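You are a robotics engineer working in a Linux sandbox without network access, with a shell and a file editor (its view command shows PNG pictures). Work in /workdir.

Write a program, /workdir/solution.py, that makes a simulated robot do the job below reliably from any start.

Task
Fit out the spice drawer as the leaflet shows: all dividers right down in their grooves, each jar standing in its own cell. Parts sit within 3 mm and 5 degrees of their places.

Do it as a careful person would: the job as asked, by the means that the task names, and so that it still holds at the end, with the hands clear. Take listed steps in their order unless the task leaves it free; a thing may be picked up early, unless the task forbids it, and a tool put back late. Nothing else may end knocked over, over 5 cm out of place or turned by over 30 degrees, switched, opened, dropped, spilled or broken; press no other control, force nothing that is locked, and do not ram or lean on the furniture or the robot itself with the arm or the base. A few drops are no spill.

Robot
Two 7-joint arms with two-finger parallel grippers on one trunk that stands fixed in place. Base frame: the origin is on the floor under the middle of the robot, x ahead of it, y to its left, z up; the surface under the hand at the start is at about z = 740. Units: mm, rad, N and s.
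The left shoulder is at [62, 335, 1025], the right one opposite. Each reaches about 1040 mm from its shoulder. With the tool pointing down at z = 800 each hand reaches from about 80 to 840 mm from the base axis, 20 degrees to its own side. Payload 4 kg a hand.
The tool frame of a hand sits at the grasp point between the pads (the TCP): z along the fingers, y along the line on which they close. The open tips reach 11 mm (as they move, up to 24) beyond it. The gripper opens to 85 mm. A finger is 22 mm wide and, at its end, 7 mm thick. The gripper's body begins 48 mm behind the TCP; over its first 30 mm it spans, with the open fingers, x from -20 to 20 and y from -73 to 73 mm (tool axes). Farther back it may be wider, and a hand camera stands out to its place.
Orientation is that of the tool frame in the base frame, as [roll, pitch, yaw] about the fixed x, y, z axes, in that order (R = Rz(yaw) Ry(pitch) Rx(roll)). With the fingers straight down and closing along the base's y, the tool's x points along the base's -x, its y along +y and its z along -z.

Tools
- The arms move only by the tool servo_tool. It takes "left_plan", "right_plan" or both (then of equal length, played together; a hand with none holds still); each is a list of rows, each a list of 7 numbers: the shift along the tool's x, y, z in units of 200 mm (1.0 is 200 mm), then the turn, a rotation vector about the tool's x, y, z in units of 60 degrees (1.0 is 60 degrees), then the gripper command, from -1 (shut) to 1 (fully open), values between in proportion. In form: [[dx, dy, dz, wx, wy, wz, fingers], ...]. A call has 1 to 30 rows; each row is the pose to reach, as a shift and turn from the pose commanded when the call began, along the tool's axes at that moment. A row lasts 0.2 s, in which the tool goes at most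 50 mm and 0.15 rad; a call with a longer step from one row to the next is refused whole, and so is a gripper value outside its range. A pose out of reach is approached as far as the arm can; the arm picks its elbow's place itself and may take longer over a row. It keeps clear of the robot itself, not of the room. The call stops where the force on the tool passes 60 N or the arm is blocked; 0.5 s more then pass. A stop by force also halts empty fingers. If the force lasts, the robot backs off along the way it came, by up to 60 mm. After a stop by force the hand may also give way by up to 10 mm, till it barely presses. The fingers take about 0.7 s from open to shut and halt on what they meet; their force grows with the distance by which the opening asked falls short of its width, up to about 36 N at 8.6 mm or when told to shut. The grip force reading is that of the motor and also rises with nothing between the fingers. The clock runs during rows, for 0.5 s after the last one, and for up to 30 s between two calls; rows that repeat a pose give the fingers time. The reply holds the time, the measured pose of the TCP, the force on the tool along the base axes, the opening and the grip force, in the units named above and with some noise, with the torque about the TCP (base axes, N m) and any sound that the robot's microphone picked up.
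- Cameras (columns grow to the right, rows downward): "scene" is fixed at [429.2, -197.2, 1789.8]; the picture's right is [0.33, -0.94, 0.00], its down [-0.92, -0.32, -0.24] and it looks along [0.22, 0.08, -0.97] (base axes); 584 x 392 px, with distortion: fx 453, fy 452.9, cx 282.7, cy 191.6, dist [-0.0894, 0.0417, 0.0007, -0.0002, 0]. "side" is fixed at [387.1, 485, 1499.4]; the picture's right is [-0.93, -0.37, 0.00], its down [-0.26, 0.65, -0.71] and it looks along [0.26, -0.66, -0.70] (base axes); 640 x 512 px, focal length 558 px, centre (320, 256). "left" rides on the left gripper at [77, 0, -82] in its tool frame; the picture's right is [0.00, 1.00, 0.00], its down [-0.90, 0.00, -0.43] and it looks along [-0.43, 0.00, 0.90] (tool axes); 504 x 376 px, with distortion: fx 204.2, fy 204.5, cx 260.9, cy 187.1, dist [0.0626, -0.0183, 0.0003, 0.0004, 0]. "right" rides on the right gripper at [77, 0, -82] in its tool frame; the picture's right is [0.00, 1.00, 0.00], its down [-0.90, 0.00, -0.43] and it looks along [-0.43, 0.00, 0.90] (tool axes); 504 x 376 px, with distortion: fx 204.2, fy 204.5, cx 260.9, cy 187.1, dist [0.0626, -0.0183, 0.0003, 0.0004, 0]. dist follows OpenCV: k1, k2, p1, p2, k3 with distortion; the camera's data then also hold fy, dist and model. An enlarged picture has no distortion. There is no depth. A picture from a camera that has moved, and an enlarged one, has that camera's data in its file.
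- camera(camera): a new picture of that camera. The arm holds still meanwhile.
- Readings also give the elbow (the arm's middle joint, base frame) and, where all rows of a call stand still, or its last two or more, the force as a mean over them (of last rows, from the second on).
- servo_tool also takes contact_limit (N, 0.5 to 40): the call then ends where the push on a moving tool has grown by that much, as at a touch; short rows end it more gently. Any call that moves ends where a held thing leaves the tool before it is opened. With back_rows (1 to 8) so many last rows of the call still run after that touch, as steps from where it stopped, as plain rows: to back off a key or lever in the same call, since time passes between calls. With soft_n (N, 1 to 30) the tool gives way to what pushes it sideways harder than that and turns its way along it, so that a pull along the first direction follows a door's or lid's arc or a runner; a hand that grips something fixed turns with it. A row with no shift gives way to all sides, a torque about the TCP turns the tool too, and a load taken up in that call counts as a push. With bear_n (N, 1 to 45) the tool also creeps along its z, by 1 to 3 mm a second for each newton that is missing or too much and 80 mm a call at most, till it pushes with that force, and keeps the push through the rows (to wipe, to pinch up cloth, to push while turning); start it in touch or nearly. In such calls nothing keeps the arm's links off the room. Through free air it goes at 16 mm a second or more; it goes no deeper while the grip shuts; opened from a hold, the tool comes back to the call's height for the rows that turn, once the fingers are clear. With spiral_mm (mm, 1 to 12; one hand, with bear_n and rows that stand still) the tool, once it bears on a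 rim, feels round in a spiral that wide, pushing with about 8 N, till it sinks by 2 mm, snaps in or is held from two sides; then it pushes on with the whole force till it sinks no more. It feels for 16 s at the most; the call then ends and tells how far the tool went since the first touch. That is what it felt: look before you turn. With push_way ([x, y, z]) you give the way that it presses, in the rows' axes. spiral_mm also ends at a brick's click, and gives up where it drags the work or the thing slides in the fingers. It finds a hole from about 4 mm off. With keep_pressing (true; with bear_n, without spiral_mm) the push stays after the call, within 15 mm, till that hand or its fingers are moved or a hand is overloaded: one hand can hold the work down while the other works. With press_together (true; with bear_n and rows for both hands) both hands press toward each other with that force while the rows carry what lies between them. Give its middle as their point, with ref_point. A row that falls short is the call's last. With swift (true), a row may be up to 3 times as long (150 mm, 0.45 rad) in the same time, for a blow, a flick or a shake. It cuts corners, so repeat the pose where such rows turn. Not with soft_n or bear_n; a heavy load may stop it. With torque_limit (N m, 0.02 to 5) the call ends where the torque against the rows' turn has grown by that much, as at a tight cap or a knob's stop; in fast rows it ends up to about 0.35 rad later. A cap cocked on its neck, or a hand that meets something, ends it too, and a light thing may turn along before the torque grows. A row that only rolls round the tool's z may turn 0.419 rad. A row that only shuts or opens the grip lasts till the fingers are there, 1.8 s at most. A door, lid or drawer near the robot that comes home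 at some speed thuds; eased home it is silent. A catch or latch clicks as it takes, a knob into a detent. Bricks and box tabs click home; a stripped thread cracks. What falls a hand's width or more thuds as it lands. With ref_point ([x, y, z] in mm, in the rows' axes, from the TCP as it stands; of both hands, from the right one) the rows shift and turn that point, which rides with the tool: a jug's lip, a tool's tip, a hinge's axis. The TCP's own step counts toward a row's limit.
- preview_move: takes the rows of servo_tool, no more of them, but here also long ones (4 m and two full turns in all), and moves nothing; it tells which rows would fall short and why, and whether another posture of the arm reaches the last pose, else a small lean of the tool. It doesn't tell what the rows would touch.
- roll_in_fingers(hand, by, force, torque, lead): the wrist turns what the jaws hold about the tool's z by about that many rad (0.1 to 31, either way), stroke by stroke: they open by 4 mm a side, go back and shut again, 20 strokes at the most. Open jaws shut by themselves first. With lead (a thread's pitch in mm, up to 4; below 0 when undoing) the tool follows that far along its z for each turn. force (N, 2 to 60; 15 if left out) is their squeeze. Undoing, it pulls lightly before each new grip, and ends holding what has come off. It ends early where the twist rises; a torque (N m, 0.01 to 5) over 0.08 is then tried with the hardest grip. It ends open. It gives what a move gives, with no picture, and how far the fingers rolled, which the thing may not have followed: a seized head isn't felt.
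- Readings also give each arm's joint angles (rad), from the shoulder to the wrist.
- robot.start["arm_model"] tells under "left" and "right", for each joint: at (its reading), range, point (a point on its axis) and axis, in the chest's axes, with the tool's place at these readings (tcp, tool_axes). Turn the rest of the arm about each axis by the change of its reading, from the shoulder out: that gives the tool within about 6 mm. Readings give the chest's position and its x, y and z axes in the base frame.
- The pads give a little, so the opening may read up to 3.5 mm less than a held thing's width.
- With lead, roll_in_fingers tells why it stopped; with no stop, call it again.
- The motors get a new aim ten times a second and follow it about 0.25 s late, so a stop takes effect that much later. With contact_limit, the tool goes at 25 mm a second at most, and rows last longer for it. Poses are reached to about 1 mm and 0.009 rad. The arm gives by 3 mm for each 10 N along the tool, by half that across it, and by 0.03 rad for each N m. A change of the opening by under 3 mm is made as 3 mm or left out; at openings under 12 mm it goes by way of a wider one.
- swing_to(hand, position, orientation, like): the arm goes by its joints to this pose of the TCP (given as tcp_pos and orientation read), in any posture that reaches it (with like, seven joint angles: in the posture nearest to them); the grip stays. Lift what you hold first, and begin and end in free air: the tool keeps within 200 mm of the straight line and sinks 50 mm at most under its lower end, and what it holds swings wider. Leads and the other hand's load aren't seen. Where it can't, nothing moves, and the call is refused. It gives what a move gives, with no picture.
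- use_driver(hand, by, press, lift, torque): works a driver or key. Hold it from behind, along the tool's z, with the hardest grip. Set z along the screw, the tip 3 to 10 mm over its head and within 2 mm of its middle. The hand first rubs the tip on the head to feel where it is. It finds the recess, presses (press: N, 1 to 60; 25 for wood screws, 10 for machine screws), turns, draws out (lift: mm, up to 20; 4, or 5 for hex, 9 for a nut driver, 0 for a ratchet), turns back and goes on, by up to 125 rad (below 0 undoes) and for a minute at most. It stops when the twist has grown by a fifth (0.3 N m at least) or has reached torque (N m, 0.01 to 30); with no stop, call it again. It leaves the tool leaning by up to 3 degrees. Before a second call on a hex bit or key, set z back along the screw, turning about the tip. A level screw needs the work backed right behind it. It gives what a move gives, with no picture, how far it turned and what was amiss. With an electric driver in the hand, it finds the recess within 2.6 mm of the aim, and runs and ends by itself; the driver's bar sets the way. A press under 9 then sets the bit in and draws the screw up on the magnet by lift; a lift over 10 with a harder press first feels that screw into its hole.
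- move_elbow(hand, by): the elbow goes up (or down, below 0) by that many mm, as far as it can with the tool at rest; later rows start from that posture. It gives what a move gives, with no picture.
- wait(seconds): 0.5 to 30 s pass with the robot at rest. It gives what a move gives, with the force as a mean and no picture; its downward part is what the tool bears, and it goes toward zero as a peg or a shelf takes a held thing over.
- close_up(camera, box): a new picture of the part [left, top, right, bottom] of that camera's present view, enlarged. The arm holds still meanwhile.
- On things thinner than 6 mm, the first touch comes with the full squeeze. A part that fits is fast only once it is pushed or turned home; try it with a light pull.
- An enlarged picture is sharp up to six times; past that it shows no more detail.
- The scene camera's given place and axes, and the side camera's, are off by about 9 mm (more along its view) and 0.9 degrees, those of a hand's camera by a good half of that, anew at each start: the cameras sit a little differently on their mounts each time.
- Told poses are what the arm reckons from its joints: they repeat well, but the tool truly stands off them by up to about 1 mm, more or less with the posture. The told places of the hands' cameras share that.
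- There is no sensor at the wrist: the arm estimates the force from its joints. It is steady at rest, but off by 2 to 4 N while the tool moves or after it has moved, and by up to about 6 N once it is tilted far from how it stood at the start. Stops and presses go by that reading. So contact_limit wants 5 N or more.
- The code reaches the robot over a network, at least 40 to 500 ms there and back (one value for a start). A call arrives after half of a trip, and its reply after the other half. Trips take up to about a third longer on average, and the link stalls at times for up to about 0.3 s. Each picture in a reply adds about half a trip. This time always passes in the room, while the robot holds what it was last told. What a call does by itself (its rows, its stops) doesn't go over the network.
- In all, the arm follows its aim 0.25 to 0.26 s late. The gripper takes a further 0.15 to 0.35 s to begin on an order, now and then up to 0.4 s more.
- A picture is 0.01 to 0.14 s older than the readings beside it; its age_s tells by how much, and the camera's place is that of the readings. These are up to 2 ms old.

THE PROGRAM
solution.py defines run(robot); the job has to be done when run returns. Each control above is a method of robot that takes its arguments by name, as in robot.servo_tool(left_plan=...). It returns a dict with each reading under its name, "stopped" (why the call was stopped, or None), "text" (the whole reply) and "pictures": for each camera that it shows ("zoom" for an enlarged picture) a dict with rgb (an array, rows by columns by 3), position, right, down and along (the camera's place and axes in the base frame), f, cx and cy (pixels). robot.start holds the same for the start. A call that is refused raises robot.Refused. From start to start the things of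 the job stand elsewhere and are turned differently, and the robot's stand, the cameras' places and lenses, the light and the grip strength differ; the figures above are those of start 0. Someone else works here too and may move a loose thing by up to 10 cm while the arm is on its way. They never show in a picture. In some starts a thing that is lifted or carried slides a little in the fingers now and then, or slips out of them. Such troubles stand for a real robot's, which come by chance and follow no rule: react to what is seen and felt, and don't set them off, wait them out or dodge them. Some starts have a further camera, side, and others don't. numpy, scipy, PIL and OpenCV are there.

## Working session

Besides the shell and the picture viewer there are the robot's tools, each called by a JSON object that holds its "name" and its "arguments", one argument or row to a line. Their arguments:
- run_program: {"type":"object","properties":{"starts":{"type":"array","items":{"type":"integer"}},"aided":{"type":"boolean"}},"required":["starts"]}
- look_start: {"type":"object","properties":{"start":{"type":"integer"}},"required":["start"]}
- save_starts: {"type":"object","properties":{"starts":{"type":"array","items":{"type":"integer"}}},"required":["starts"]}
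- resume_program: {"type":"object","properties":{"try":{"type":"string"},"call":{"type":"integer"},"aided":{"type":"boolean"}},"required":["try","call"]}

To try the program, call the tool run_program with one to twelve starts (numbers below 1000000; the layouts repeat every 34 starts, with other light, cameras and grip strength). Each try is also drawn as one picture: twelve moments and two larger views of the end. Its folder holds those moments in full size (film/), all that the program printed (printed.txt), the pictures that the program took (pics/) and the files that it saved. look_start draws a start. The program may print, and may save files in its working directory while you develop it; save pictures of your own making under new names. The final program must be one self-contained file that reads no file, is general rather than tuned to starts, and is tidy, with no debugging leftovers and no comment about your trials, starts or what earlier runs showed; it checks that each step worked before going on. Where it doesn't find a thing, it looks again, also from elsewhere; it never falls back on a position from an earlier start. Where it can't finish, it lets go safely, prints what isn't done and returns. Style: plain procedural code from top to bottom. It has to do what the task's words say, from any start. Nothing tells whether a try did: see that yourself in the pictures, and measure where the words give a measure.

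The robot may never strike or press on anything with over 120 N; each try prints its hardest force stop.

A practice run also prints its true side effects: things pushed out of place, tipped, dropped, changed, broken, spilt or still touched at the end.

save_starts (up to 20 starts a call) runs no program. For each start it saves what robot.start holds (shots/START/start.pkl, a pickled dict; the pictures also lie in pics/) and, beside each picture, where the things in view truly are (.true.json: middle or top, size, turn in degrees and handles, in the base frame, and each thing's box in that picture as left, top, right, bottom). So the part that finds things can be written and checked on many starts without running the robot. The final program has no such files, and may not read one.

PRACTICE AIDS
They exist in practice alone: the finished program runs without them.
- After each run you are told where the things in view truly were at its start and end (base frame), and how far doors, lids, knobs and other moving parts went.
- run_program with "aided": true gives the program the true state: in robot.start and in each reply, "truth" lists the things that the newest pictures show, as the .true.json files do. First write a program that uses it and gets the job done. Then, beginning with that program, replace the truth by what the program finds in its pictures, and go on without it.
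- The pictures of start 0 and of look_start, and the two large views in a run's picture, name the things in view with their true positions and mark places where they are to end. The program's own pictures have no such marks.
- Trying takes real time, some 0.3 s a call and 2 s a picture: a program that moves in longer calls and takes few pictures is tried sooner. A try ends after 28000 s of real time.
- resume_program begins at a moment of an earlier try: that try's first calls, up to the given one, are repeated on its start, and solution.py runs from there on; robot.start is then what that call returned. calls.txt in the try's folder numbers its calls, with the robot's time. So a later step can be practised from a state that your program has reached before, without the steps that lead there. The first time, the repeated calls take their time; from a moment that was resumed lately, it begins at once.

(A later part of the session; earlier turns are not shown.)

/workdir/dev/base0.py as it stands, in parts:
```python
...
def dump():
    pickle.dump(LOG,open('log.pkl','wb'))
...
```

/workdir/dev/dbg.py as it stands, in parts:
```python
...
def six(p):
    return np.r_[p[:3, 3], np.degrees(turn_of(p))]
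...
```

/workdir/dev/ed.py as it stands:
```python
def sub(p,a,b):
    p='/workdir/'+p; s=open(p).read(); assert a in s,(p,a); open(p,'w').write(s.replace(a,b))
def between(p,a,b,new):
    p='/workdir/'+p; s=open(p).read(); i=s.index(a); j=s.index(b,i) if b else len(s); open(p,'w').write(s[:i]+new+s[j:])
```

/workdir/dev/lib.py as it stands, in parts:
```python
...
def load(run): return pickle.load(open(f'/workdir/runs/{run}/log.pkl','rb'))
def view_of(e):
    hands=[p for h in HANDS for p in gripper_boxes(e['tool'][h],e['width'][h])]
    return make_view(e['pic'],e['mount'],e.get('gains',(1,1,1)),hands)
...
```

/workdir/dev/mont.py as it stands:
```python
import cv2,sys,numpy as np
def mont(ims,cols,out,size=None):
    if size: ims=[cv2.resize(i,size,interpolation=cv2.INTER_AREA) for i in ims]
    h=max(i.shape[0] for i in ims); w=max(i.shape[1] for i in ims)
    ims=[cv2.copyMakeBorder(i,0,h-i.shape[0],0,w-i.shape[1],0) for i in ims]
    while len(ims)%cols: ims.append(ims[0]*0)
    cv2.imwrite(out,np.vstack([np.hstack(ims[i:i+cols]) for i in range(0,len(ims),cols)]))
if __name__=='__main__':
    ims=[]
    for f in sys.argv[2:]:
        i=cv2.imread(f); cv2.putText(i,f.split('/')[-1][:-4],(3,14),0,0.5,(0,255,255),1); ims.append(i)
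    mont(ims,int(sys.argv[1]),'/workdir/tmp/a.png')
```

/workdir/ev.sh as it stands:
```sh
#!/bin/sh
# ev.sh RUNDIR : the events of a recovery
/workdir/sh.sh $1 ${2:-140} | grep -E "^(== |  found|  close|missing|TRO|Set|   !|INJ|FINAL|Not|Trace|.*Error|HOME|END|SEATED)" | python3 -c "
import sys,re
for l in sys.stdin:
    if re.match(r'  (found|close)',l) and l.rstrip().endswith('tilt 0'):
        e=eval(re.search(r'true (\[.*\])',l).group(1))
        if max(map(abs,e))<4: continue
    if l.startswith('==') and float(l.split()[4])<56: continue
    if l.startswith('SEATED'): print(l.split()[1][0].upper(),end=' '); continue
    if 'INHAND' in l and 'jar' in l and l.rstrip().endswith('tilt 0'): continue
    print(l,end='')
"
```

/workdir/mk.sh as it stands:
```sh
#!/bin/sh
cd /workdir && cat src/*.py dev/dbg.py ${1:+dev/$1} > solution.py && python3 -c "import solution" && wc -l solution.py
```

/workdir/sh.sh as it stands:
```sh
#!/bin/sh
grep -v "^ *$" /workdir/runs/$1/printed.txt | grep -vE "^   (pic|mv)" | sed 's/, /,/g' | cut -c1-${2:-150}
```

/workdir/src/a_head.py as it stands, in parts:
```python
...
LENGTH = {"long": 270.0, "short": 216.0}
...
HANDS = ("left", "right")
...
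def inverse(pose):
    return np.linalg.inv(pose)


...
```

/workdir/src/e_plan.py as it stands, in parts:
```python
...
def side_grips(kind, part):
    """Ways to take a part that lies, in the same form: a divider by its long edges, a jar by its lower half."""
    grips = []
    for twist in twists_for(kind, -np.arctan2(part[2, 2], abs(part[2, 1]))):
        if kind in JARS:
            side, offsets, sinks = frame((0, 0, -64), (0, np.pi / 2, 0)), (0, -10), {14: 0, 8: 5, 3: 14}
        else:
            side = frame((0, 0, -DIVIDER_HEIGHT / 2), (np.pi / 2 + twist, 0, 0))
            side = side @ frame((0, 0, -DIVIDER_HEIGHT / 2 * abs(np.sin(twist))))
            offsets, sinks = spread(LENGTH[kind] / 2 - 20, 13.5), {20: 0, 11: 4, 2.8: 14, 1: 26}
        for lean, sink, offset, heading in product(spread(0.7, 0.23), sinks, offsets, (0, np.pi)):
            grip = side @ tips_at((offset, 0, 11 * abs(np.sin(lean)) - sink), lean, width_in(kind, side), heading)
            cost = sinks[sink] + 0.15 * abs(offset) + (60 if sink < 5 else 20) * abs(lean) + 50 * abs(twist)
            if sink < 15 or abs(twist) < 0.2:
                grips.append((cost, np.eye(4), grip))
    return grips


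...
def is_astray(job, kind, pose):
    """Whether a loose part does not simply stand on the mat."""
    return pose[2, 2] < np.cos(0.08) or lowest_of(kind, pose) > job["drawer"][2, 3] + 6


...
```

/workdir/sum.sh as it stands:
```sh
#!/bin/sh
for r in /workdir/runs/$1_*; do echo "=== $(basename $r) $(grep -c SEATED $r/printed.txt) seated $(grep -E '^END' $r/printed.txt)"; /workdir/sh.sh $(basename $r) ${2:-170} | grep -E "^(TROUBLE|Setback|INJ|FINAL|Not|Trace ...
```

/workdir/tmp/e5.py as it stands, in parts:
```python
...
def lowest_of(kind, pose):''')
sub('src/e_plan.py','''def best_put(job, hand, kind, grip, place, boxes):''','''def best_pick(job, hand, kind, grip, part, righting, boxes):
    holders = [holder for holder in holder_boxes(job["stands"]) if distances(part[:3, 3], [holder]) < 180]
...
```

{"name": "run_program", "arguments": {
  "starts": [80,81,82,83,84,85],
  "aided": true
}}

```text
start 80: the program ran to its end; ended at 1331 s after 588 calls; force stops 0; side effects: none; picture: runs/035_start80/film.png
truly, at the start (base frame, mm): spice drawer middle [752.0, -76.0, 800.0], turned -86.0 degrees; long divider middle [732.0, 123.0, 782.0], turned 4.0 degrees; long divider middle [729.0, 165.0, 782.0], turned 4.0 degrees; long divider middle [726.0, 208.0, 782.0], turned 4.0 degrees; short divider middle [762.0, -276.0, 782.0], turned 4.0 degrees; short divider middle [765.0, -319.0, 782.0], turned 4.0 degrees; short divider middle [768.0, -362.0, 782.0], turned 4.0 degrees; short divider middle [772.0, -405.0, 782.0], turned 4.0 degrees; chili jar middle [835.0, 283.0, 799.0], turned -106.0 degrees; mustard jar middle [761.0, 262.0, 799.0], turned 166.0 degrees; parsley jar middle [671.0, 284.0, 799.0], turned 97.0 degrees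; pepper jar middle [608.0, 266.0, 799.0], turned -70.0 degrees
truly, at the end (base frame, mm): spice drawer middle [751.0, -76.0, 800.0], turned -86.0 degrees; long divider middle [824.0, -70.0, 794.0], turned -86.0 degrees; long divider middle [717.0, -78.0, 794.0], turned -86.0 degrees; long divider middle [771.0, -74.0, 794.0], turned -86.0 degrees; short divider middle [769.0, -47.0, 794.0], turned 4.0 degrees; short divider middle [765.0, 7.0, 794.0], turned 4.0 degrees; short divider middle [773.0, -101.0, 794.0], turned 4.0 degrees; short divider middle [777.0, -155.0, 794.0], turned 4.0 degrees; chili jar middle [843.0, 41.0, 811.0], turned -156.0 degrees; mustard jar middle [847.0, -15.0, 811.0], turned -104.0 degrees; parsley jar middle [850.0, -68.0, 811.0], turned -144.0 degrees; pepper jar middle [856.0, -122.0, 811.0], turned -124.0 degrees

start 81: the program ran to its end; ended at 1480 s after 663 calls; force stops 0; side effects: none; picture: runs/035_start81/film.png
truly, at the start (base frame, mm): spice drawer middle [703.0, -122.0, 800.0], turned -9.0 degrees; long divider middle [708.0, 78.0, 782.0], turned 1.0 degrees; long divider middle [707.0, 121.0, 782.0], turned 1.0 degrees; long divider middle [706.0, 164.0, 782.0], turned 1.0 degrees; short divider middle [715.0, -322.0, 782.0], turned 1.0 degrees; short divider middle [716.0, -365.0, 782.0], turned 1.0 degrees; short divider middle [717.0, -408.0, 782.0], turned 1.0 degrees; short divider middle [717.0, -451.0, 782.0], turned 1.0 degrees; chili jar middle [812.0, 212.0, 799.0], turned -1.0 degrees; mustard jar middle [743.0, 231.0, 799.0], turned -97.0 degrees; parsley jar middle [660.0, 224.0, 799.0], turned -68.0 degrees; pepper jar middle [591.0, 228.0, 799.0], turned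 -73.0 degrees
truly, at the end (base frame, mm): spice drawer middle [688.0, -131.0, 800.0], turned -8.0 degrees; long divider middle [691.0, -111.0, 794.0], turned -8.0 degrees; long divider middle [698.0, -57.0, 794.0], turned -8.0 degrees; long divider middle [683.0, -164.0, 794.0], turned -8.0 degrees; short divider middle [611.0, -99.0, 794.0], turned 82.0 degrees; short divider middle [664.0, -107.0, 794.0], turned 82.0 degrees; short divider middle [717.0, -115.0, 794.0], turned 82.0 degrees; short divider middle [771.0, -122.0, 794.0], turned 82.0 degrees; chili jar middle [595.0, -16.0, 811.0], turned -20.0 degrees; mustard jar middle [650.0, -24.0, 811.0], turned 177.0 degrees; parsley jar middle [701.0, -30.0, 811.0], turned 71.0 degrees; pepper jar middle [755.0, -40.0, 811.0], turned -90.0 degrees

start 82: the program ran to its end; ended at 1751 s after 710 calls; force stops 0; side effects: none; picture: runs/035_start82/film.png
truly, at the start (base frame, mm): spice drawer middle [736.0, -85.0, 800.0], turned -4.0 degrees; long divider middle [726.0, 79.0, 782.0], turned 0.0 degrees; long divider middle [727.0, 122.0, 782.0], turned 0.0 degrees; long divider middle [727.0, 165.0, 782.0], turned 0.0 degrees; short divider middle [723.0, -321.0, 782.0], turned 0.0 degrees; short divider middle [722.0, -364.0, 782.0], turned 0.0 degrees; short divider middle [722.0, -407.0, 782.0], turned 0.0 degrees; short divider middle [722.0, -450.0, 782.0], turned 0.0 degrees; chili jar middle [841.0, 230.0, 799.0], turned -110.0 degrees; mustard jar middle [765.0, 231.0, 799.0], turned -98.0 degrees; parsley jar middle [689.0, 231.0, 799.0], turned -86.0 degrees; pepper jar middle [613.0, 232.0, 799.0], turned -74.0 degrees
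truly, at the end (base frame, mm): spice drawer middle [734.0, -86.0, 800.0], turned -3.0 degrees; long divider middle [735.0, -66.0, 794.0], turned -3.0 degrees; long divider middle [738.0, -12.0, 794.0], turned -3.0 degrees; long divider middle [732.0, -120.0, 794.0], turned -3.0 degrees; short divider middle [654.0, -62.0, 794.0], turned 87.0 degrees; short divider middle [708.0, -65.0, 794.0], turned 87.0 degrees; short divider middle [762.0, -67.0, 794.0], turned 87.0 degrees; short divider middle [816.0, -71.0, 794.0], turned 87.0 degrees; chili jar middle [630.0, 20.0, 811.0], turned -24.0 degrees; mustard jar middle [684.0, 17.0, 811.0], turned 35.0 degrees; parsley jar middle [740.0, 15.0, 811.0], turned 150.0 degrees; pepper jar middle [792.0, 11.0, 811.0], turned 22.0 degrees

start 83: the program ran to its end; ended at 1677 s after 678 calls; force stops 0; side effects: none; picture: runs/035_start83/film.png
truly, at the start (base frame, mm): spice drawer middle [700.0, -106.0, 800.0], turned -89.0 degrees; long divider middle [692.0, 94.0, 782.0], turned 1.0 degrees; long divider middle [692.0, 137.0, 782.0], turned 1.0 degrees; long divider middle [691.0, 180.0, 782.0], turned 1.0 degrees; short divider middle [697.0, -306.0, 782.0], turned 1.0 degrees; short divider middle [698.0, -349.0, 782.0], turned 1.0 degrees; short divider middle [698.0, -392.0, 782.0], turned 1.0 degrees; short divider middle [699.0, -435.0, 782.0], turned 1.0 degrees; chili jar middle [800.0, 233.0, 799.0], turned 3.0 degrees; mustard jar middle [728.0, 246.0, 799.0], turned -97.0 degrees; parsley jar middle [652.0, 245.0, 799.0], turned -85.0 degrees; pepper jar middle [559.0, 252.0, 799.0], turned -140.0 degrees; spice drawer kit board middle [695.0, -106.0, 754.0], turned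 -89.0 degrees
truly, at the end (base frame, mm): spice drawer middle [694.0, -106.0, 800.0], turned -89.0 degrees; long divider middle [767.0, -104.0, 794.0], turned 91.0 degrees; long divider middle [714.0, -105.0, 794.0], turned -89.0 degrees; long divider middle [660.0, -106.0, 794.0], turned -89.0 degrees; short divider middle [712.0, -24.0, 794.0], turned 1.0 degrees; short divider middle [713.0, -79.0, 794.0], turned 1.0 degrees; short divider middle [714.0, -132.0, 794.0], turned 1.0 degrees; short divider middle [715.0, -186.0, 794.0], turned 1.0 degrees; chili jar middle [793.0, 3.0, 811.0], turned -69.0 degrees; mustard jar middle [792.0, -52.0, 811.0], turned -15.0 degrees; parsley jar middle [796.0, -105.0, 811.0], turned -62.0 degrees; pepper jar middle [796.0, -158.0, 811.0], turned 8.0 degrees

start 84: the program ran to its end; ended at 1486 s after 644 calls; force stops 0; side effects: none; picture: runs/035_start84/film.png
truly, at the start (base frame, mm): spice drawer middle [715.0, -160.0, 800.0], turned -89.0 degrees; long divider middle [705.0, 40.0, 782.0], turned 1.0 degrees; long divider middle [704.0, 83.0, 782.0], turned 1.0 degrees; long divider middle [703.0, 126.0, 782.0], turned 1.0 degrees; short divider middle [715.0, -360.0, 782.0], turned 1.0 degrees; short divider middle [716.0, -403.0, 782.0], turned 1.0 degrees; short divider middle [717.0, -446.0, 782.0], turned 1.0 degrees; short divider middle [718.0, -489.0, 782.0], turned 1.0 degrees; chili jar middle [816.0, 195.0, 799.0], turned -109.0 degrees; mustard jar middle [740.0, 193.0, 799.0], turned -97.0 degrees; parsley jar middle [664.0, 191.0, 799.0], turned -85.0 degrees; pepper jar middle [588.0, 189.0, 799.0], turned -73.0 degrees; spice drawer kit board middle [710.0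, -160.0, 754.0], turned -89.0 degrees
truly, at the end (base frame, mm): spice drawer middle [713.0, -158.0, 800.0], turned -89.0 degrees; long divider middle [787.0, -157.0, 794.0], turned 91.0 degrees; long divider middle [733.0, -158.0, 794.0], turned -89.0 degrees; long divider middle [679.0, -158.0, 794.0], turned -89.0 degrees; short divider middle [732.0, -76.0, 794.0], turned 1.0 degrees; short divider middle [733.0, -131.0, 794.0], turned 1.0 degrees; short divider middle [733.0, -185.0, 794.0], turned 1.0 degrees; short divider middle [734.0, -239.0, 794.0], turned 0.0 degrees; chili jar middle [812.0, -50.0, 811.0], turned 89.0 degrees; mustard jar middle [812.0, -101.0, 811.0], turned -122.0 degrees; parsley jar middle [816.0, -158.0, 811.0], turned 117.0 degrees; pepper jar middle [815.0, -210.0, 811.0], turned -36.0 degrees

start 85: the program ran to its end; ended at 1281 s after 570 calls; force stops 0; side effects: none; picture: runs/035_start85/film.png
truly, at the start (base frame, mm): spice drawer middle [691.0, -78.0, 800.0], turned -87.0 degrees; long divider middle [676.0, 122.0, 782.0], turned 3.0 degrees; long divider middle [674.0, 165.0, 782.0], turned 3.0 degrees; long divider middle [672.0, 208.0, 782.0], turned 3.0 degrees; short divider middle [696.0, -278.0, 782.0], turned 3.0 degrees; short divider middle [698.0, -320.0, 782.0], turned 3.0 degrees; short divider middle [700.0, -363.0, 782.0], turned 3.0 degrees; short divider middle [702.0, -406.0, 782.0], turned 3.0 degrees; chili jar middle [782.0, 279.0, 799.0], turned -107.0 degrees; mustard jar middle [694.0, 289.0, 799.0], turned 31.0 degrees; parsley jar middle [627.0, 250.0, 799.0], turned -169.0 degrees; pepper jar middle [554.0, 268.0, 799.0], turned -71.0 degrees; spice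 drawer kit board middle [686.0, -78.0, 754.0], turned -87.0 degrees
truly, at the end (base frame, mm): spice drawer middle [685.0, -78.0, 800.0], turned -87.0 degrees; long divider middle [759.0, -75.0, 794.0], turned -87.0 degrees; long divider middle [705.0, -77.0, 794.0], turned -87.0 degrees; long divider middle [651.0, -79.0, 794.0], turned -87.0 degrees; short divider middle [704.0, -50.0, 794.0], turned 3.0 degrees; short divider middle [701.0, 4.0, 794.0], turned 3.0 degrees; short divider middle [709.0, -158.0, 794.0], turned 3.0 degrees; short divider middle [706.0, -104.0, 794.0], turned 3.0 degrees; chili jar middle [781.0, 35.0, 811.0], turned -166.0 degrees; mustard jar middle [784.0, -20.0, 811.0], turned 19.0 degrees; parsley jar middle [786.0, -72.0, 811.0], turned 85.0 degrees; pepper jar middle [788.0, -125.0, 811.0], turned -144.0 degrees
```

```bash
cd /workdir; for r in runs/035_*; do echo "=== $r"; ./ev.sh $(basename $r) 150 | grep -E "INJ|CHANGED .* jar|Setback|FINAL|Not|Error|END" | grep -v "injected drop" | uniq | cut -c1-140 | head -40; done
```

```text
=== runs/035_start80
L L L S S S S    !CHANGED mustard jar [709.0,136.0,776.0] yaw 147.0 tilt 90 [747.0,804.0] from [761.0,262.0,799.0]
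INJECTED mustard 3 at [743. 198. 875.]
M    !CHANGED parsley jar [737.0,120.0,776.0] yaw 169.0 tilt 90 [748.0,804.0] from [671.0,284.0,799.0]
INJECTED parsley 6 at [749. 179. 874.]
P    !CHANGED chili jar [749.0,171.0,799.0] yaw -102.0 tilt 0 [754.0,844.0] from [835.0,283.0,799.0]
INJECTED chili 8 at [744. 178. 874.]
C    !CHANGED pepper jar [726.0,221.0,799.0] yaw -71.0 tilt 0 [754.0,844.0] from [608.0,266.0,799.0]
INJECTED pepper 6 at [724. 218. 874.]
   !CHANGED chili jar [843.0,41.0,811.0] yaw -156.0 tilt 0 [766.0,856.0] from [742.0,34.0,811.0]
   !CHANGED mustard jar [847.0,-15.0,811.0] yaw -104.0 tilt 0 [766.0,856.0] from [747.0,-22.0,825.0]
   !CHANGED parsley jar [850.0,-68.0,811.0] yaw -144.0 tilt 0 [766.0,856.0] from [750.0,-75.0,828.0]
   !CHANGED pepper jar [856.0,-122.0,811.0] yaw -124.0 tilt 0 [766.0,856.0] from [754.0,-128.0,811.0]
FINAL OK 11 l0.7 l0.2 l0.3 s0.3 s0.3 s0.4 s0.6 c2.0(-1.8,-0.9) m0.9(0.3,-0.8) p1.6(-0.6,-1.5) p0.8(-0.3,0.7)
END 1330.3
=== runs/035_start81
L L S S S S    !CHANGED mustard jar [691.0,82.0,776.0] yaw 172.0 tilt 90 [752.0,800.0] from [743.0,231.0,799.0]
INJECTED mustard 12 at [688.  28. 964.]
M    !CHANGED parsley jar [759.0,143.0,776.0] yaw 1.0 tilt 90 [749.0,803.0] from [660.0,224.0,799.0]
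INJECTED parsley 0 at [659. 222. 874.]
P    !CHANGED chili jar [603.0,-90.0,843.0] yaw -137.0 tilt 77 [803.0,883.0] from [812.0,211.0,824.0]
INJECTED chili 17 at [616.  -7. 966.]
Setback: the right hand did not get through its move (stopped in row 6 (right hand): the force on the tool changed by as much as was asked; 
C    !CHANGED pepper jar [633.0,226.0,799.0] yaw -77.0 tilt 0 [754.0,844.0] from [591.0,228.0,799.0]
INJECTED pepper 1 at [620. 226. 874.]
P FINAL OK 11 l0.3 l0.4 l0.4 s0.7 s0.1 s0.7 s0.1 c0.5(-0.0,-0.5) m1.7(1.5,-0.7) p1.2(-1.1,0.4) p2.0(-0.3,-1.9)
END 1479.1
=== runs/035_start82
S    !CHANGED mustard jar [625.0,-62.0,843.0] yaw 174.0 tilt 91 [817.0,869.0] from [766.0,231.0,824.0]
INJECTED mustard 16 at [626. -10. 964.]
M    !CHANGED parsley jar [669.0,-59.0,843.0] yaw 165.0 tilt 91 [817.0,870.0] from [690.0,231.0,824.0]
INJECTED parsley 12 at [688.  12. 964.]
P    !CHANGED chili jar [763.0,168.0,776.0] yaw -25.0 tilt 90 [749.0,802.0] from [841.0,230.0,799.0]
INJECTED chili 2 at [783. 222. 874.]
C    !CHANGED pepper jar [634.0,48.0,775.0] yaw -93.0 tilt 90 [745.0,806.0] from [613.0,232.0,799.0]
INJECTED pepper 10 at [700.  64. 905.]
   !CHANGED chili jar [573.0,-36.0,811.0] yaw -24.0 tilt 0 [766.0,856.0] from [574.0,-8.0,811.0]
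   !CHANGED mustard jar [627.0,-39.0,811.0] yaw 35.0 tilt 0 [766.0,856.0] from [629.0,-11.0,811.0]
   !CHANGED parsley jar [682.0,-41.0,811.0] yaw 150.0 tilt 0 [766.0,856.0] from [684.0,-13.0,811.0]
   !CHANGED chili jar [587.0,20.0,811.0] yaw -24.0 tilt 0 [766.0,856.0] from [574.0,-8.0,811.0]
   !CHANGED mustard jar [641.0,17.0,811.0] yaw 35.0 tilt 0 [766.0,856.0] from [629.0,-11.0,811.0]
   !CHANGED parsley jar [697.0,15.0,811.0] yaw 150.0 tilt 0 [766.0,856.0] from [684.0,-13.0,811.0]
   !CHANGED pepper jar [749.0,11.0,811.0] yaw 22.0 tilt 0 [766.0,856.0] from [734.0,-44.0,811.0]
   !CHANGED chili jar [630.0,20.0,811.0] yaw -24.0 tilt 0 [766.0,856.0] from [587.0,20.0,811.0]
   !CHANGED mustard jar [684.0,17.0,811.0] yaw 35.0 tilt 0 [766.0,856.0] from [641.0,17.0,811.0]
   !CHANGED parsley jar [740.0,15.0,811.0] yaw 150.0 tilt 0 [766.0,856.0] from [697.0,15.0,811.0]
   !CHANGED pepper jar [792.0,11.0,811.0] yaw 22.0 tilt 0 [766.0,856.0] from [749.0,11.0,811.0]
FINAL OK 11 l0.0 l0.2 l0.2 s0.3 s0.4 s0.4 s0.8 c1.5(-1.4,-0.6) m1.5(-1.3,-0.8) p0.8(0.7,0.2) p1.6(-1.1,-1.1)
END 1750.3
=== runs/035_start83
S S S S    !CHANGED mustard jar [751.0,-102.0,843.0] yaw -178.0 tilt 91 [817.0,870.0] from [728.0,247.0,824.0]
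INJECTED mustard 14 at [716.  13. 964.]
M    !CHANGED parsley jar [737.0,-59.0,901.0] yaw -117.0 tilt 3 [854.0,948.0] from [653.0,244.0,824.0]
INJECTED parsley 14 at [722. -10. 963.]
P    !CHANGED chili jar [757.0,-9.0,859.0] yaw -25.0 tilt 33 [805.0,913.0] from [800.0,232.0,824.0]
INJECTED chili 20 at [742.  18. 964.]
C    !CHANGED pepper jar [713.0,89.0,776.0] yaw -127.0 tilt 90 [754.0,798.0] from [559.0,252.0,799.0]
INJECTED pepper 9 at [693. 155. 872.]
   !CHANGED chili jar [793.0,3.0,811.0] yaw -69.0 tilt 0 [766.0,856.0] from [755.0,2.0,811.0]
   !CHANGED mustard jar [792.0,-52.0,811.0] yaw -15.0 tilt 0 [766.0,856.0] from [755.0,-51.0,812.0]
   !CHANGED parsley jar [796.0,-105.0,811.0] yaw -62.0 tilt 0 [766.0,856.0] from [758.0,-106.0,811.0]
   !CHANGED pepper jar [796.0,-158.0,811.0] yaw 8.0 tilt 0 [766.0,856.0] from [758.0,-158.0,811.0]
FINAL OK 11 l0.8 l0.4 l0.4 s0.5 s0.7 s0.4 s0.4 c1.1(1.1,0.1) m2.7(2.0,-1.8) p1.7(1.1,1.2) p0.3(0.1,0.3)
END 1676.4
=== runs/035_start84
S INJECTED mustard 0 at [737. 192. 874.]
M    !CHANGED parsley jar [693.0,69.0,776.0] yaw 37.0 tilt 90 [749.0,803.0] from [664.0,191.0,799.0]
INJECTED parsley 2 at [693. 150. 873.]
   !CHANGED parsley jar [727.0,-161.0,811.0] yaw 117.0 tilt 0 [766.0,856.0] from [724.0,-159.0,811.0]
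P    !CHANGED chili jar [740.0,61.0,776.0] yaw 171.0 tilt 90 [745.0,807.0] from [816.0,195.0,799.0]
INJECTED chili 17 at [720.   3. 965.]
C    !CHANGED pepper jar [562.0,-229.0,843.0] yaw -171.0 tilt 90 [818.0,869.0] from [587.0,189.0,824.0]
INJECTED pepper 18 at [720. -92. 962.]
   !CHANGED chili jar [812.0,-50.0,811.0] yaw 89.0 tilt 0 [766.0,856.0] from [726.0,-53.0,811.0]
   !CHANGED mustard jar [812.0,-101.0,811.0] yaw -122.0 tilt 0 [766.0,856.0] from [725.0,-104.0,811.0]
   !CHANGED parsley jar [816.0,-158.0,811.0] yaw 117.0 tilt 0 [766.0,856.0] from [728.0,-159.0,811.0]
   !CHANGED pepper jar [815.0,-210.0,811.0] yaw -36.0 tilt 0 [766.0,856.0] from [727.0,-212.0,811.0]
FINAL OK 11 l0.2 l0.3 l0.7 s0.9 s0.5 s0.5 s0.5 c1.7(1.7,-0.1) m1.7(-1.3,-1.0) p2.6(1.7,2.0) p0.3(-0.3,0.1)
END 1485.2
=== runs/035_start85
S S S S    !CHANGED mustard jar [693.0,179.0,799.0] yaw 33.0 tilt 0 [754.0,844.0] from [694.0,289.0,799.0]
INJECTED mustard 3 at [692. 193. 874.]
M    !CHANGED parsley jar [689.0,177.0,776.0] yaw -164.0 tilt 90 [745.0,807.0] from [627.0,250.0,799.0]
INJECTED parsley 11 at [697. 106. 963.]
P    !CHANGED chili jar [686.0,189.0,799.0] yaw -105.0 tilt 0 [754.0,844.0] from [782.0,279.0,799.0]
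INJECTED chili 7 at [685. 200. 875.]
C    !CHANGED pepper jar [703.0,173.0,776.0] yaw -6.0 tilt 90 [747.0,804.0] from [554.0,268.0,799.0]
INJECTED pepper 13 at [696. 108. 932.]
   !CHANGED chili jar [781.0,35.0,811.0] yaw -166.0 tilt 0 [766.0,856.0] from [744.0,32.0,811.0]
   !CHANGED mustard jar [784.0,-20.0,811.0] yaw 19.0 tilt 0 [766.0,856.0] from [747.0,-24.0,811.0]
   !CHANGED parsley jar [786.0,-72.0,811.0] yaw 85.0 tilt 0 [766.0,856.0] from [750.0,-75.0,811.0]
   !CHANGED pepper jar [788.0,-125.0,811.0] yaw -144.0 tilt 0 [766.0,856.0] from [751.0,-130.0,811.0]
FINAL OK 11 l0.8 l0.0 l0.8 s0.4 s0.3 s0.3 s0.4 c0.8(0.1,0.8) m1.5(1.2,0.9) p0.8(-0.7,0.2) p1.8(-1.7,-0.6)
END 1280.3
```

```bash
cd /workdir && cp -r src old/src_035 && cat > dev/t_75.py <<'EOF'
exec(open('/workdir/dev/lib.py').read())
L=load('031_start75'); e=L[-1]
print(len(L),e['tag'],six(e['drawer']),[(k,six(p)) for k,p in e['loose'] if k in LENGTH],[(k,p[:2,3]) for k,p in e['fitted']])
job=dict(drawer=e['drawer'],home=e['drawer'],loose=e['loose'],fitted=e['fitted'],stands=[],failed=[])
for k,p in e['loose']:
    if k in LENGTH and is_astray(job,k,p): print('local',(inverse(e['drawer'])@p).round(2))
es=[x for x in L[-30:] if x['camera'] in HANDS and x['tag']=='survey'][-12:]
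ims=[cv2.resize(np.clip(view_of(x)['image'],0,255).astype(np.uint8)[:,:,::-1],(504,376)) for x in es[-6:]]
cv2.imwrite('/workdir/tmp/a.png',np.vstack([np.hstack(ims[:3]),np.hstack(ims[3:6])]))
pickle.dump(job,open('/workdir/tmp/job75.pkl','wb'))
EOF
OMP_NUM_THREADS=1 python3 dev/t_75.py; ./ev.sh 031_start75 | tail -25
```

```text
148 slide [717.4  -93.77 753.97  -0.    -0.   -90.56] [('short', array([ 683.38, -167.96,  829.23,  -90.67,   -1.06,   -1.45]))] [('long', array([ 0., 54.])), ('long', array([0., 0.])), ('long', array([  0., -54.])), ('short', array([-81.,   0.])), ('short', array([-27.,   0.])), ('short', array([27.,  0.]))]
local [[ -0.01   0.01  -1.    74.52]
 [  1.     0.03  -0.01 -33.29]
 [  0.03  -1.    -0.01  75.25]
 [  0.     0.     0.     1.  ]]
INJECTED short 5 at [ 653. -234.  933.]
Setback: injected drop.
TROUBLE 578.6 held short
  found short [683.5,-168.2,829.8,-89.0,-1.2,-1.6] 0.85 true [0.5,1.4,1.2] tilt 90
missing []
Setback: no short part can be taken to its place.
TROUBLE 705.4 slide
  found short [683.3,-167.8,829.5,-89.9,-1.2,-1.4] 0.84 true [0.8,1.5,0.8] tilt 90
missing []
Setback: no short part can be taken to its place.
TROUBLE 860.7 slide
  found short [683.4,-168.0,829.2,-90.7,-1.1,-1.4] 0.86 true [0.7,1.6,1.0] tilt 90
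missing []
Setback: no short part can be taken to its place.
TROUBLE 1011.1 slide
   !CHANGED long divider [764.0,-94.0,794.0] yaw 90.0 tilt 0 [766.0,822.0] from [736.0,-94.0,794.0]
   !CHANGED long divider [711.0,-93.0,794.0] yaw -90.0 tilt 0 [766.0,822.0] from [736.0,-94.0,794.0]
   !CHANGED long divider [657.0,-93.0,794.0] yaw -90.0 tilt 0 [766.0,822.0] from [682.0,-94.0,794.0]
   !CHANGED short divider [713.0,-195.0,828.0] yaw 0.0 tilt 90 [820.0,835.0] from [684.0,-195.0,828.0]
   !CHANGED short divider [711.0,-12.0,794.0] yaw 0.0 tilt 0 [766.0,822.0] from [684.0,-13.0,794.0]
   !CHANGED short divider [711.0,-66.0,794.0] yaw 0.0 tilt 0 [766.0,822.0] from [683.0,-66.0,794.0]
   !CHANGED short divider [710.0,-120.0,794.0] yaw 0.0 tilt 0 [766.0,822.0] from [682.0,-120.0,794.0]
Not done: short divider,chili jar,mustard jar,parsley jar,pepper jar
FINAL BAD 11 l1.2 l0.2 l0.3 s40.0/t90 s0.2 s0.2 s0.7 c238.7(-237.0,25.2) m303.4(-297.0,-60.8) p377.8(-352.0,-136.8) p459.4(-407.0,-212.8)
END 1068.3
```

View /workdir/tmp/a.png

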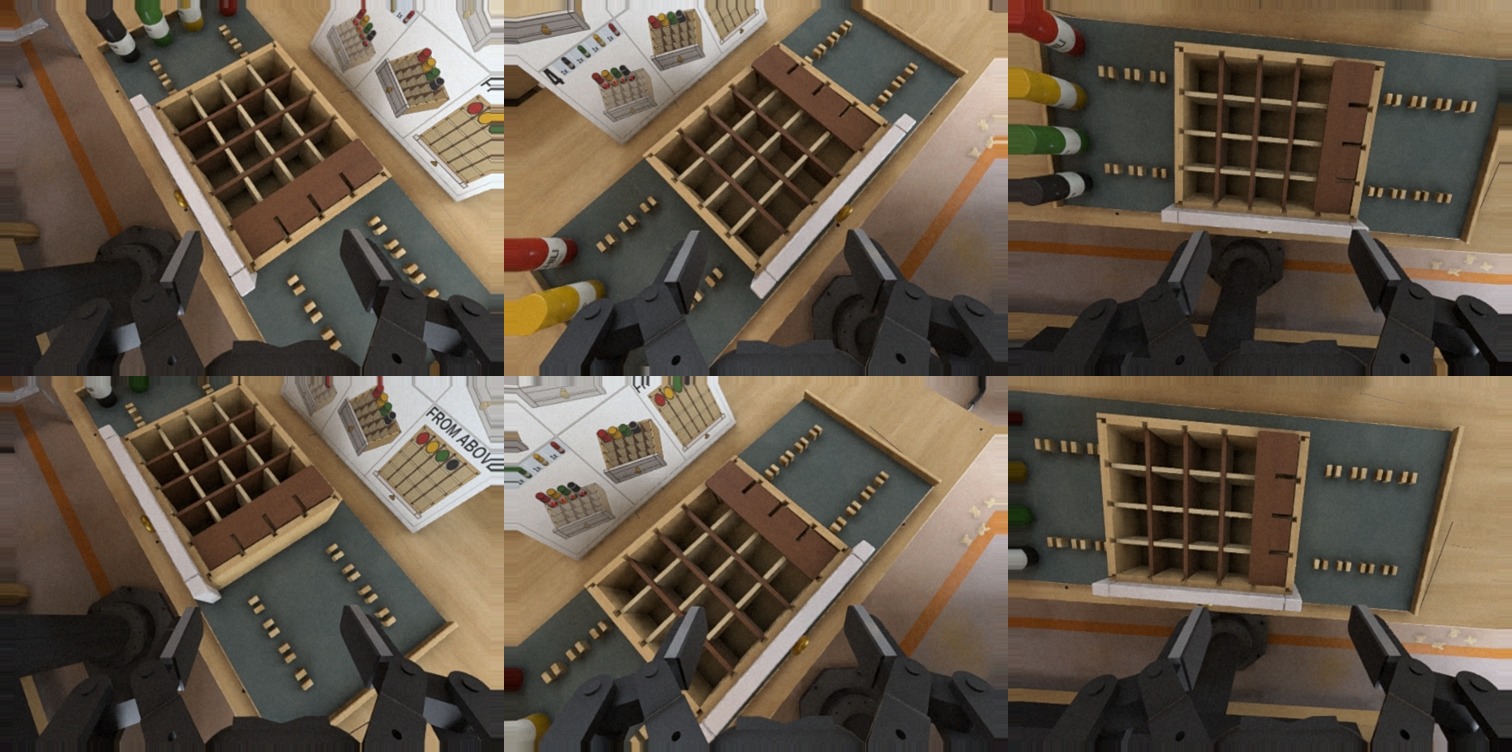

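```bash
cd /workdir && python3 - <<'EOF'
import sys; sys.path.insert(0,'dev')
from ed import *
sub('src/e_plan.py','''            cost = sinks[sink] + 0.15 * abs(offset) + (60 if sink < 5 else 20) * abs(lean) + 50 * abs(twist)
''','''            cost = sinks[sink] + (0.15 * abs(offset) + 20 * abs(lean)) * (3 if sink < 5 else 1) + 50 * abs(twist)
''')
EOF
cat > dev/inj.py <<'EOF'

INJECT = {"long": 0.5, "short": 0.5}
SALT = 7
MAX_SETBACKS = 4
EOF
./mk.sh inj.py
```

```text
1891 solution.py
```

{"name": "run_program", "arguments": {
  "starts": [86,87,88,89,90,91],
  "aided": true
}}

```text
start 86: the program ran to its end; ended at 1340 s after 558 calls; force stops 0; side effects: none; picture: runs/036_start86/film.png
truly, at the start (base frame, mm): spice drawer middle [732.0, -16.0, 800.0], turned -89.0 degrees; long divider middle [724.0, 184.0, 782.0], turned 1.0 degrees; long divider middle [724.0, 227.0, 782.0], turned 1.0 degrees; long divider middle [723.0, 270.0, 782.0], turned 1.0 degrees; short divider middle [730.0, -216.0, 782.0], turned 1.0 degrees; short divider middle [731.0, -259.0, 782.0], turned 1.0 degrees; short divider middle [731.0, -302.0, 782.0], turned 1.0 degrees; short divider middle [732.0, -345.0, 782.0], turned 1.0 degrees; chili jar middle [836.0, 338.0, 799.0], turned -109.0 degrees; mustard jar middle [760.0, 337.0, 799.0], turned -97.0 degrees; parsley jar middle [682.0, 320.0, 799.0], turned 80.0 degrees; pepper jar middle [608.0, 335.0, 799.0], turned -73.0 degrees; spice drawer kit board middle [727.0, -16.0, 754.0], turned -89.0 degrees
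truly, at the end (base frame, mm): spice drawer middle [729.0, -15.0, 800.0], turned -89.0 degrees; long divider middle [802.0, -14.0, 794.0], turned -89.0 degrees; long divider middle [749.0, -15.0, 794.0], turned -89.0 degrees; long divider middle [695.0, -16.0, 794.0], turned -89.0 degrees; short divider middle [730.0, -216.0, 782.0], turned 1.0 degrees; short divider middle [748.0, 66.0, 794.0], turned 1.0 degrees; short divider middle [727.0, -302.0, 782.0], turned 1.0 degrees; short divider middle [760.0, -20.0, 828.0], turned -1.0 degrees; chili jar middle [836.0, 338.0, 799.0], turned -109.0 degrees; mustard jar middle [760.0, 337.0, 799.0], turned -97.0 degrees; parsley jar middle [682.0, 320.0, 799.0], turned 80.0 degrees; pepper jar middle [608.0, 335.0, 799.0], turned -73.0 degrees

start 87: the program ran to its end; ended at 749 s after 420 calls; force stops 0; side effects: none; picture: runs/036_start87/film.png
truly, at the start (base frame, mm): spice drawer middle [640.0, -26.0, 800.0], turned -91.0 degrees; long divider middle [637.0, 193.0, 782.0], turned 2.0 degrees; long divider middle [635.0, 236.0, 782.0], turned 2.0 degrees; long divider middle [633.0, 279.0, 782.0], turned 2.0 degrees; short divider middle [653.0, -206.0, 782.0], turned 2.0 degrees; short divider middle [655.0, -249.0, 782.0], turned 2.0 degrees; short divider middle [656.0, -292.0, 782.0], turned 2.0 degrees; short divider middle [658.0, -335.0, 782.0], turned 2.0 degrees; chili jar middle [745.0, 350.0, 799.0], turned -108.0 degrees; mustard jar middle [669.0, 347.0, 799.0], turned -96.0 degrees; parsley jar middle [593.0, 344.0, 799.0], turned -84.0 degrees; pepper jar middle [515.0, 326.0, 799.0], turned 156.0 degrees; spice drawer kit board middle [645.0, -6.0, 754.0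], turned -88.0 degrees
truly, at the end (base frame, mm): spice drawer middle [625.0, -24.0, 800.0], turned -91.0 degrees; long divider middle [645.0, -24.0, 794.0], turned -91.0 degrees; long divider middle [699.0, -25.0, 794.0], turned -91.0 degrees; long divider middle [591.0, -24.0, 794.0], turned -91.0 degrees; short divider middle [644.0, -105.0, 794.0], turned -1.0 degrees; short divider middle [645.0, 3.0, 794.0], turned -1.0 degrees; short divider middle [646.0, 57.0, 794.0], turned -1.0 degrees; short divider middle [644.0, -51.0, 794.0], turned -1.0 degrees; chili jar middle [727.0, 84.0, 811.0], turned -164.0 degrees; mustard jar middle [727.0, 30.0, 811.0], turned -102.0 degrees; parsley jar middle [726.0, -24.0, 811.0], turned -145.0 degrees; pepper jar middle [726.0, -78.0, 811.0], turned 103.0 degrees

start 88: the program ran to its end; ended at 1255 s after 568 calls; force stops 0; side effects: none; picture: runs/036_start88/film.png
truly, at the start (base frame, mm): spice drawer middle [639.0, -121.0, 800.0], turned -89.0 degrees; long divider middle [629.0, 78.0, 782.0], turned 1.0 degrees; long divider middle [628.0, 121.0, 782.0], turned 1.0 degrees; long divider middle [627.0, 164.0, 782.0], turned 1.0 degrees; short divider middle [639.0, -322.0, 782.0], turned 1.0 degrees; short divider middle [640.0, -365.0, 782.0], turned 1.0 degrees; short divider middle [641.0, -408.0, 782.0], turned 1.0 degrees; short divider middle [642.0, -451.0, 782.0], turned 1.0 degrees; chili jar middle [739.0, 233.0, 799.0], turned -109.0 degrees; mustard jar middle [662.0, 215.0, 799.0], turned 160.0 degrees; parsley jar middle [587.0, 229.0, 799.0], turned -85.0 degrees; pepper jar middle [509.0, 209.0, 799.0], turned 94.0 degrees; spice drawer kit board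 middle [634.0, -122.0, 754.0], turned -89.0 degrees
truly, at the end (base frame, mm): spice drawer middle [637.0, -123.0, 800.0], turned -89.0 degrees; long divider middle [711.0, -121.0, 794.0], turned 91.0 degrees; long divider middle [657.0, -123.0, 794.0], turned -89.0 degrees; long divider middle [603.0, -124.0, 794.0], turned -89.0 degrees; short divider middle [656.0, -42.0, 794.0], turned 1.0 degrees; short divider middle [657.0, -95.0, 794.0], turned 1.0 degrees; short divider middle [658.0, -149.0, 794.0], turned 1.0 degrees; short divider middle [659.0, -204.0, 794.0], turned 1.0 degrees; chili jar middle [735.0, -12.0, 811.0], turned -169.0 degrees; mustard jar middle [736.0, -67.0, 811.0], turned 144.0 degrees; parsley jar middle [738.0, -121.0, 811.0], turned -141.0 degrees; pepper jar middle [739.0, -176.0, 811.0], turned 40.0 degrees

start 89: the program ran to its end; ended at 1718 s after 657 calls; force stops 0; side effects: none; picture: runs/036_start89/film.png
truly, at the start (base frame, mm): spice drawer middle [611.0, -17.0, 800.0], turned 85.0 degrees; long divider middle [629.0, 183.0, 782.0], turned 1.0 degrees; long divider middle [628.0, 226.0, 782.0], turned 1.0 degrees; long divider middle [627.0, 269.0, 782.0], turned 1.0 degrees; short divider middle [636.0, -217.0, 782.0], turned 1.0 degrees; short divider middle [637.0, -260.0, 782.0], turned 1.0 degrees; short divider middle [637.0, -303.0, 782.0], turned 1.0 degrees; short divider middle [638.0, -346.0, 782.0], turned 1.0 degrees; chili jar middle [734.0, 315.0, 799.0], turned 8.0 degrees; mustard jar middle [663.0, 352.0, 799.0], turned 14.0 degrees; parsley jar middle [588.0, 334.0, 799.0], turned -85.0 degrees; pepper jar middle [512.0, 333.0, 799.0], turned -73.0 degrees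; spice drawer kit board middle [632.0, -17.0, 754.0], turned -89.0 degrees
truly, at the end (base frame, mm): spice drawer middle [611.0, -17.0, 800.0], turned 85.0 degrees; long divider middle [591.0, -15.0, 794.0], turned -95.0 degrees; long divider middle [538.0, -10.0, 794.0], turned -95.0 degrees; long divider middle [645.0, -19.0, 794.0], turned -95.0 degrees; short divider middle [594.0, 12.0, 794.0], turned -5.0 degrees; short divider middle [589.0, -42.0, 794.0], turned -5.0 degrees; short divider middle [584.0, -95.0, 794.0], turned -5.0 degrees; short divider middle [598.0, 66.0, 794.0], turned -5.0 degrees; chili jar middle [502.0, -116.0, 811.0], turned -56.0 degrees; mustard jar middle [505.0, -61.0, 811.0], turned -15.0 degrees; parsley jar middle [510.0, -8.0, 811.0], turned -148.0 degrees; pepper jar middle [516.0, 44.0, 811.0], turned -147.0 degrees

start 90: the program ran to its end; ended at 1678 s after 708 calls; force stops 0; side effects: none; picture: runs/036_start90/film.png
truly, at the start (base frame, mm): spice drawer middle [599.0, -112.0, 800.0], turned -91.0 degrees; long divider middle [600.0, 72.0, 782.0], turned 0.0 degrees; long divider middle [599.0, 115.0, 782.0], turned 0.0 degrees; long divider middle [599.0, 158.0, 782.0], turned 0.0 degrees; short divider middle [602.0, -328.0, 782.0], turned 0.0 degrees; short divider middle [602.0, -371.0, 782.0], turned 0.0 degrees; short divider middle [603.0, -414.0, 782.0], turned 0.0 degrees; short divider middle [603.0, -457.0, 782.0], turned 0.0 degrees; chili jar middle [713.0, 225.0, 799.0], turned -110.0 degrees; mustard jar middle [637.0, 224.0, 799.0], turned -98.0 degrees; parsley jar middle [561.0, 224.0, 799.0], turned -86.0 degrees; pepper jar middle [467.0, 237.0, 799.0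], turned 8.0 degrees; spice drawer kit board middle [601.0, -128.0, 754.0], turned -90.0 degrees
truly, at the end (base frame, mm): spice drawer middle [599.0, -133.0, 800.0], turned -91.0 degrees; long divider middle [565.0, -132.0, 794.0], turned -91.0 degrees; long divider middle [619.0, -133.0, 794.0], turned -91.0 degrees; long divider middle [673.0, -134.0, 794.0], turned -91.0 degrees; short divider middle [620.0, -106.0, 794.0], turned -1.0 degrees; short divider middle [620.0, -52.0, 794.0], turned -1.0 degrees; short divider middle [619.0, -160.0, 794.0], turned -1.0 degrees; short divider middle [618.0, -214.0, 794.0], turned -1.0 degrees; chili jar middle [702.0, -26.0, 811.0], turned -170.0 degrees; mustard jar middle [701.0, -80.0, 811.0], turned -118.0 degrees; parsley jar middle [701.0, -134.0, 811.0], turned -118.0 degrees; pepper jar middle [699.0, -189.0, 811.0], turned -42.0 degrees

start 91: the program ran to its end; ended at 845 s after 299 calls; force stops 0; side effects: none; picture: runs/036_start91/film.png
truly, at the start (base frame, mm): spice drawer middle [620.0, -104.0, 800.0], turned -167.0 degrees; long divider middle [635.0, 107.0, 782.0], turned 3.0 degrees; long divider middle [634.0, 150.0, 782.0], turned 3.0 degrees; long divider middle [632.0, 193.0, 782.0], turned 3.0 degrees; short divider middle [653.0, -292.0, 782.0], turned 3.0 degrees; short divider middle [655.0, -335.0, 782.0], turned 3.0 degrees; short divider middle [657.0, -378.0, 782.0], turned 3.0 degrees; short divider middle [659.0, -421.0, 782.0], turned 3.0 degrees; chili jar middle [743.0, 264.0, 799.0], turned -107.0 degrees; mustard jar middle [667.0, 261.0, 799.0], turned -95.0 degrees; parsley jar middle [591.0, 257.0, 799.0], turned -83.0 degrees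; pepper jar middle [515.0, 254.0, 799.0], turned -71.0 degrees; spice drawer kit board middle [644.0, -93.0, 754.0], turned -87.0 degrees
truly, at the end (base frame, mm): spice drawer middle [620.0, -104.0, 800.0], turned -167.0 degrees; long divider middle [645.0, -191.0, 801.0], turned 10.0 degrees; long divider middle [635.0, 151.0, 782.0], turned 3.0 degrees; long divider middle [632.0, 193.0, 782.0], turned 3.0 degrees; short divider middle [653.0, -292.0, 782.0], turned 3.0 degrees; short divider middle [655.0, -335.0, 782.0], turned 3.0 degrees; short divider middle [657.0, -378.0, 782.0], turned 3.0 degrees; short divider middle [659.0, -421.0, 782.0], turned 3.0 degrees; chili jar middle [743.0, 264.0, 799.0], turned -107.0 degrees; mustard jar middle [667.0, 261.0, 799.0], turned -95.0 degrees; parsley jar middle [591.0, 257.0, 799.0], turned -83.0 degrees; pepper jar middle [515.0, 254.0, 799.0], turned -71.0 degrees
```

```bash
cd /workdir; ./sum.sh 036 150 | grep -v "injected drop\|^TROUBLE.*held" | cut -c1-150
```

```text
=== 036_start86 4 seated END 1340.0
INJECTED long 11 at [708.  93. 933.]
== long left cost 221.6 tips [-54.0,0.0,-28.0] hlc [-54.0,13.0,1.0] MEET [573.0,43.0,936.0,-110.0,9.0,53.0] [580.0,-46.0,936.0,57.0,26.0,43.0]
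INJECTED short 12 at [711. -49. 933.]
Setback: the part does not go home.
Setback: the part does not go home.
Setback: the part does not go home.
Not done: short divider,short divider,mustard jar,parsley jar,chili jar,pepper jar
FINAL BAD 11 l0.7 l0.3 l0.3 s122.5 s0.7 s207.8 s41.8/t90 c243.9(-243.3,12.4) m304.5(-297.6,-63.6) p364.9(-335.9,-141.9) p460.1(-406.2,-215.6)
=== 036_start87 11 seated END 748.5
INJECTED short 0 at [ 625. -207.  861.]
FINAL OK 11 l0.1 l0.0 l0.9 s0.4 s0.5 s0.4 s0.5 c1.7(-1.5,-0.9) m1.5(-1.5,0.0) p1.5(-1.5,-0.0) p1.8(-1.5,0.9)
=== 036_start88 11 seated END 1255.3
INJECTED short 0 at [ 610. -366.  855.]
INJECTED short 0 at [ 610. -409.  855.]
INJECTED short 4 at [ 614. -421.  933.]
== short right cost 133.83 tips [27.0,11.0,-28.0] hlc [6.0,0.0,-0.0] MEET [604.0,-133.0,942.0,-10.0,-11.0,46.0] [556.0,-102.0,962.0,0.0,0.0,-43.0]
FINAL OK 11 l0.6 l0.5 l0.5 s0.6 s0.7 s0.8 s0.8 c1.6(-1.2,-1.1) m1.0(-0.1,-1.0) p0.1(-0.1,0.0) p0.9(0.9,0.1)
=== 036_start89 11 seated END 1717.5
INJECTED long 16 at [544.   9. 931.]
INJECTED long 0 at [628. 183. 846.]
INJECTED long 0 at [573. 269. 847.]
INJECTED short 4 at [ 657. -286.  934.]
== short right cost 130.54 tips [27.0,11.0,-28.0] hlc [1.0,0.0,1.0] MEET [619.0,-25.0,942.0,-10.0,-11.0,46.0] [570.0,5.0,962.0,0.0,0.0,-43.0]
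INJECTED short 2 at [568.  20. 955.]
FINAL OK 11 l0.3 l0.5 l0.6 s0.4 s0.3 s0.6 s0.4 c1.0(-0.5,-0.9) m1.0(0.5,0.9) p0.6(-0.3,0.6) p2.1(-1.9,-0.9)
=== 036_start90 11 seated END 1678.3
INJECTED long 16 at [665. -62. 927.]
INJECTED long 2 at [596. 115. 907.]
INJECTED long 2 at [596.  72. 902.]
INJECTED short 0 at [ 627. -329.  864.]
INJECTED short 9 at [ 644. -135.  933.]
== short right cost 155.47 tips [-81.0,8.0,-28.0] hlc [2.0,13.0,0.0] MEET [545.0,-158.0,991.0,3.0,-10.0,42.0] [644.0,-113.0,961.0,23.0,-9.0,-43.0]
INJECTED short 1 at [ 628. -415.  898.]
Setback: the left hand did not get through its move (stopped in row 9 (left hand): the held thing left the tool; the commanded pose is now the measure
FINAL OK 11 l0.1 l0.1 l0.0 s0.5 s0.4 s0.5 s0.4 c0.5(-0.5,0.1) m0.5(-0.5,0.1) p1.1(-0.5,1.0) p0.5(0.5,-0.0)
=== 036_start91 0 seated END 844.7
INJECTED long 11 at [ 608. -151.  933.]
Setback: the part cannot be put in as it is held.
Setback: the other hand does not see the drawer where it should be.
Setback: the part cannot be put in as it is held.
Not done: long divider,long divider,long divider,short divider,short divider,short divider,short divider,mustard jar,parsley jar,chili jar,pepper jar
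FINAL BAD 11 l18.5/t91 l223.3 l264.9 s171.9 s213.5 s255.6 s298.0 c442.3(-94.6,-431.9) m452.3(-73.9,-446.1) p462.5(-53.0,-459.3) p474.7(-32.2,-473.4)
```

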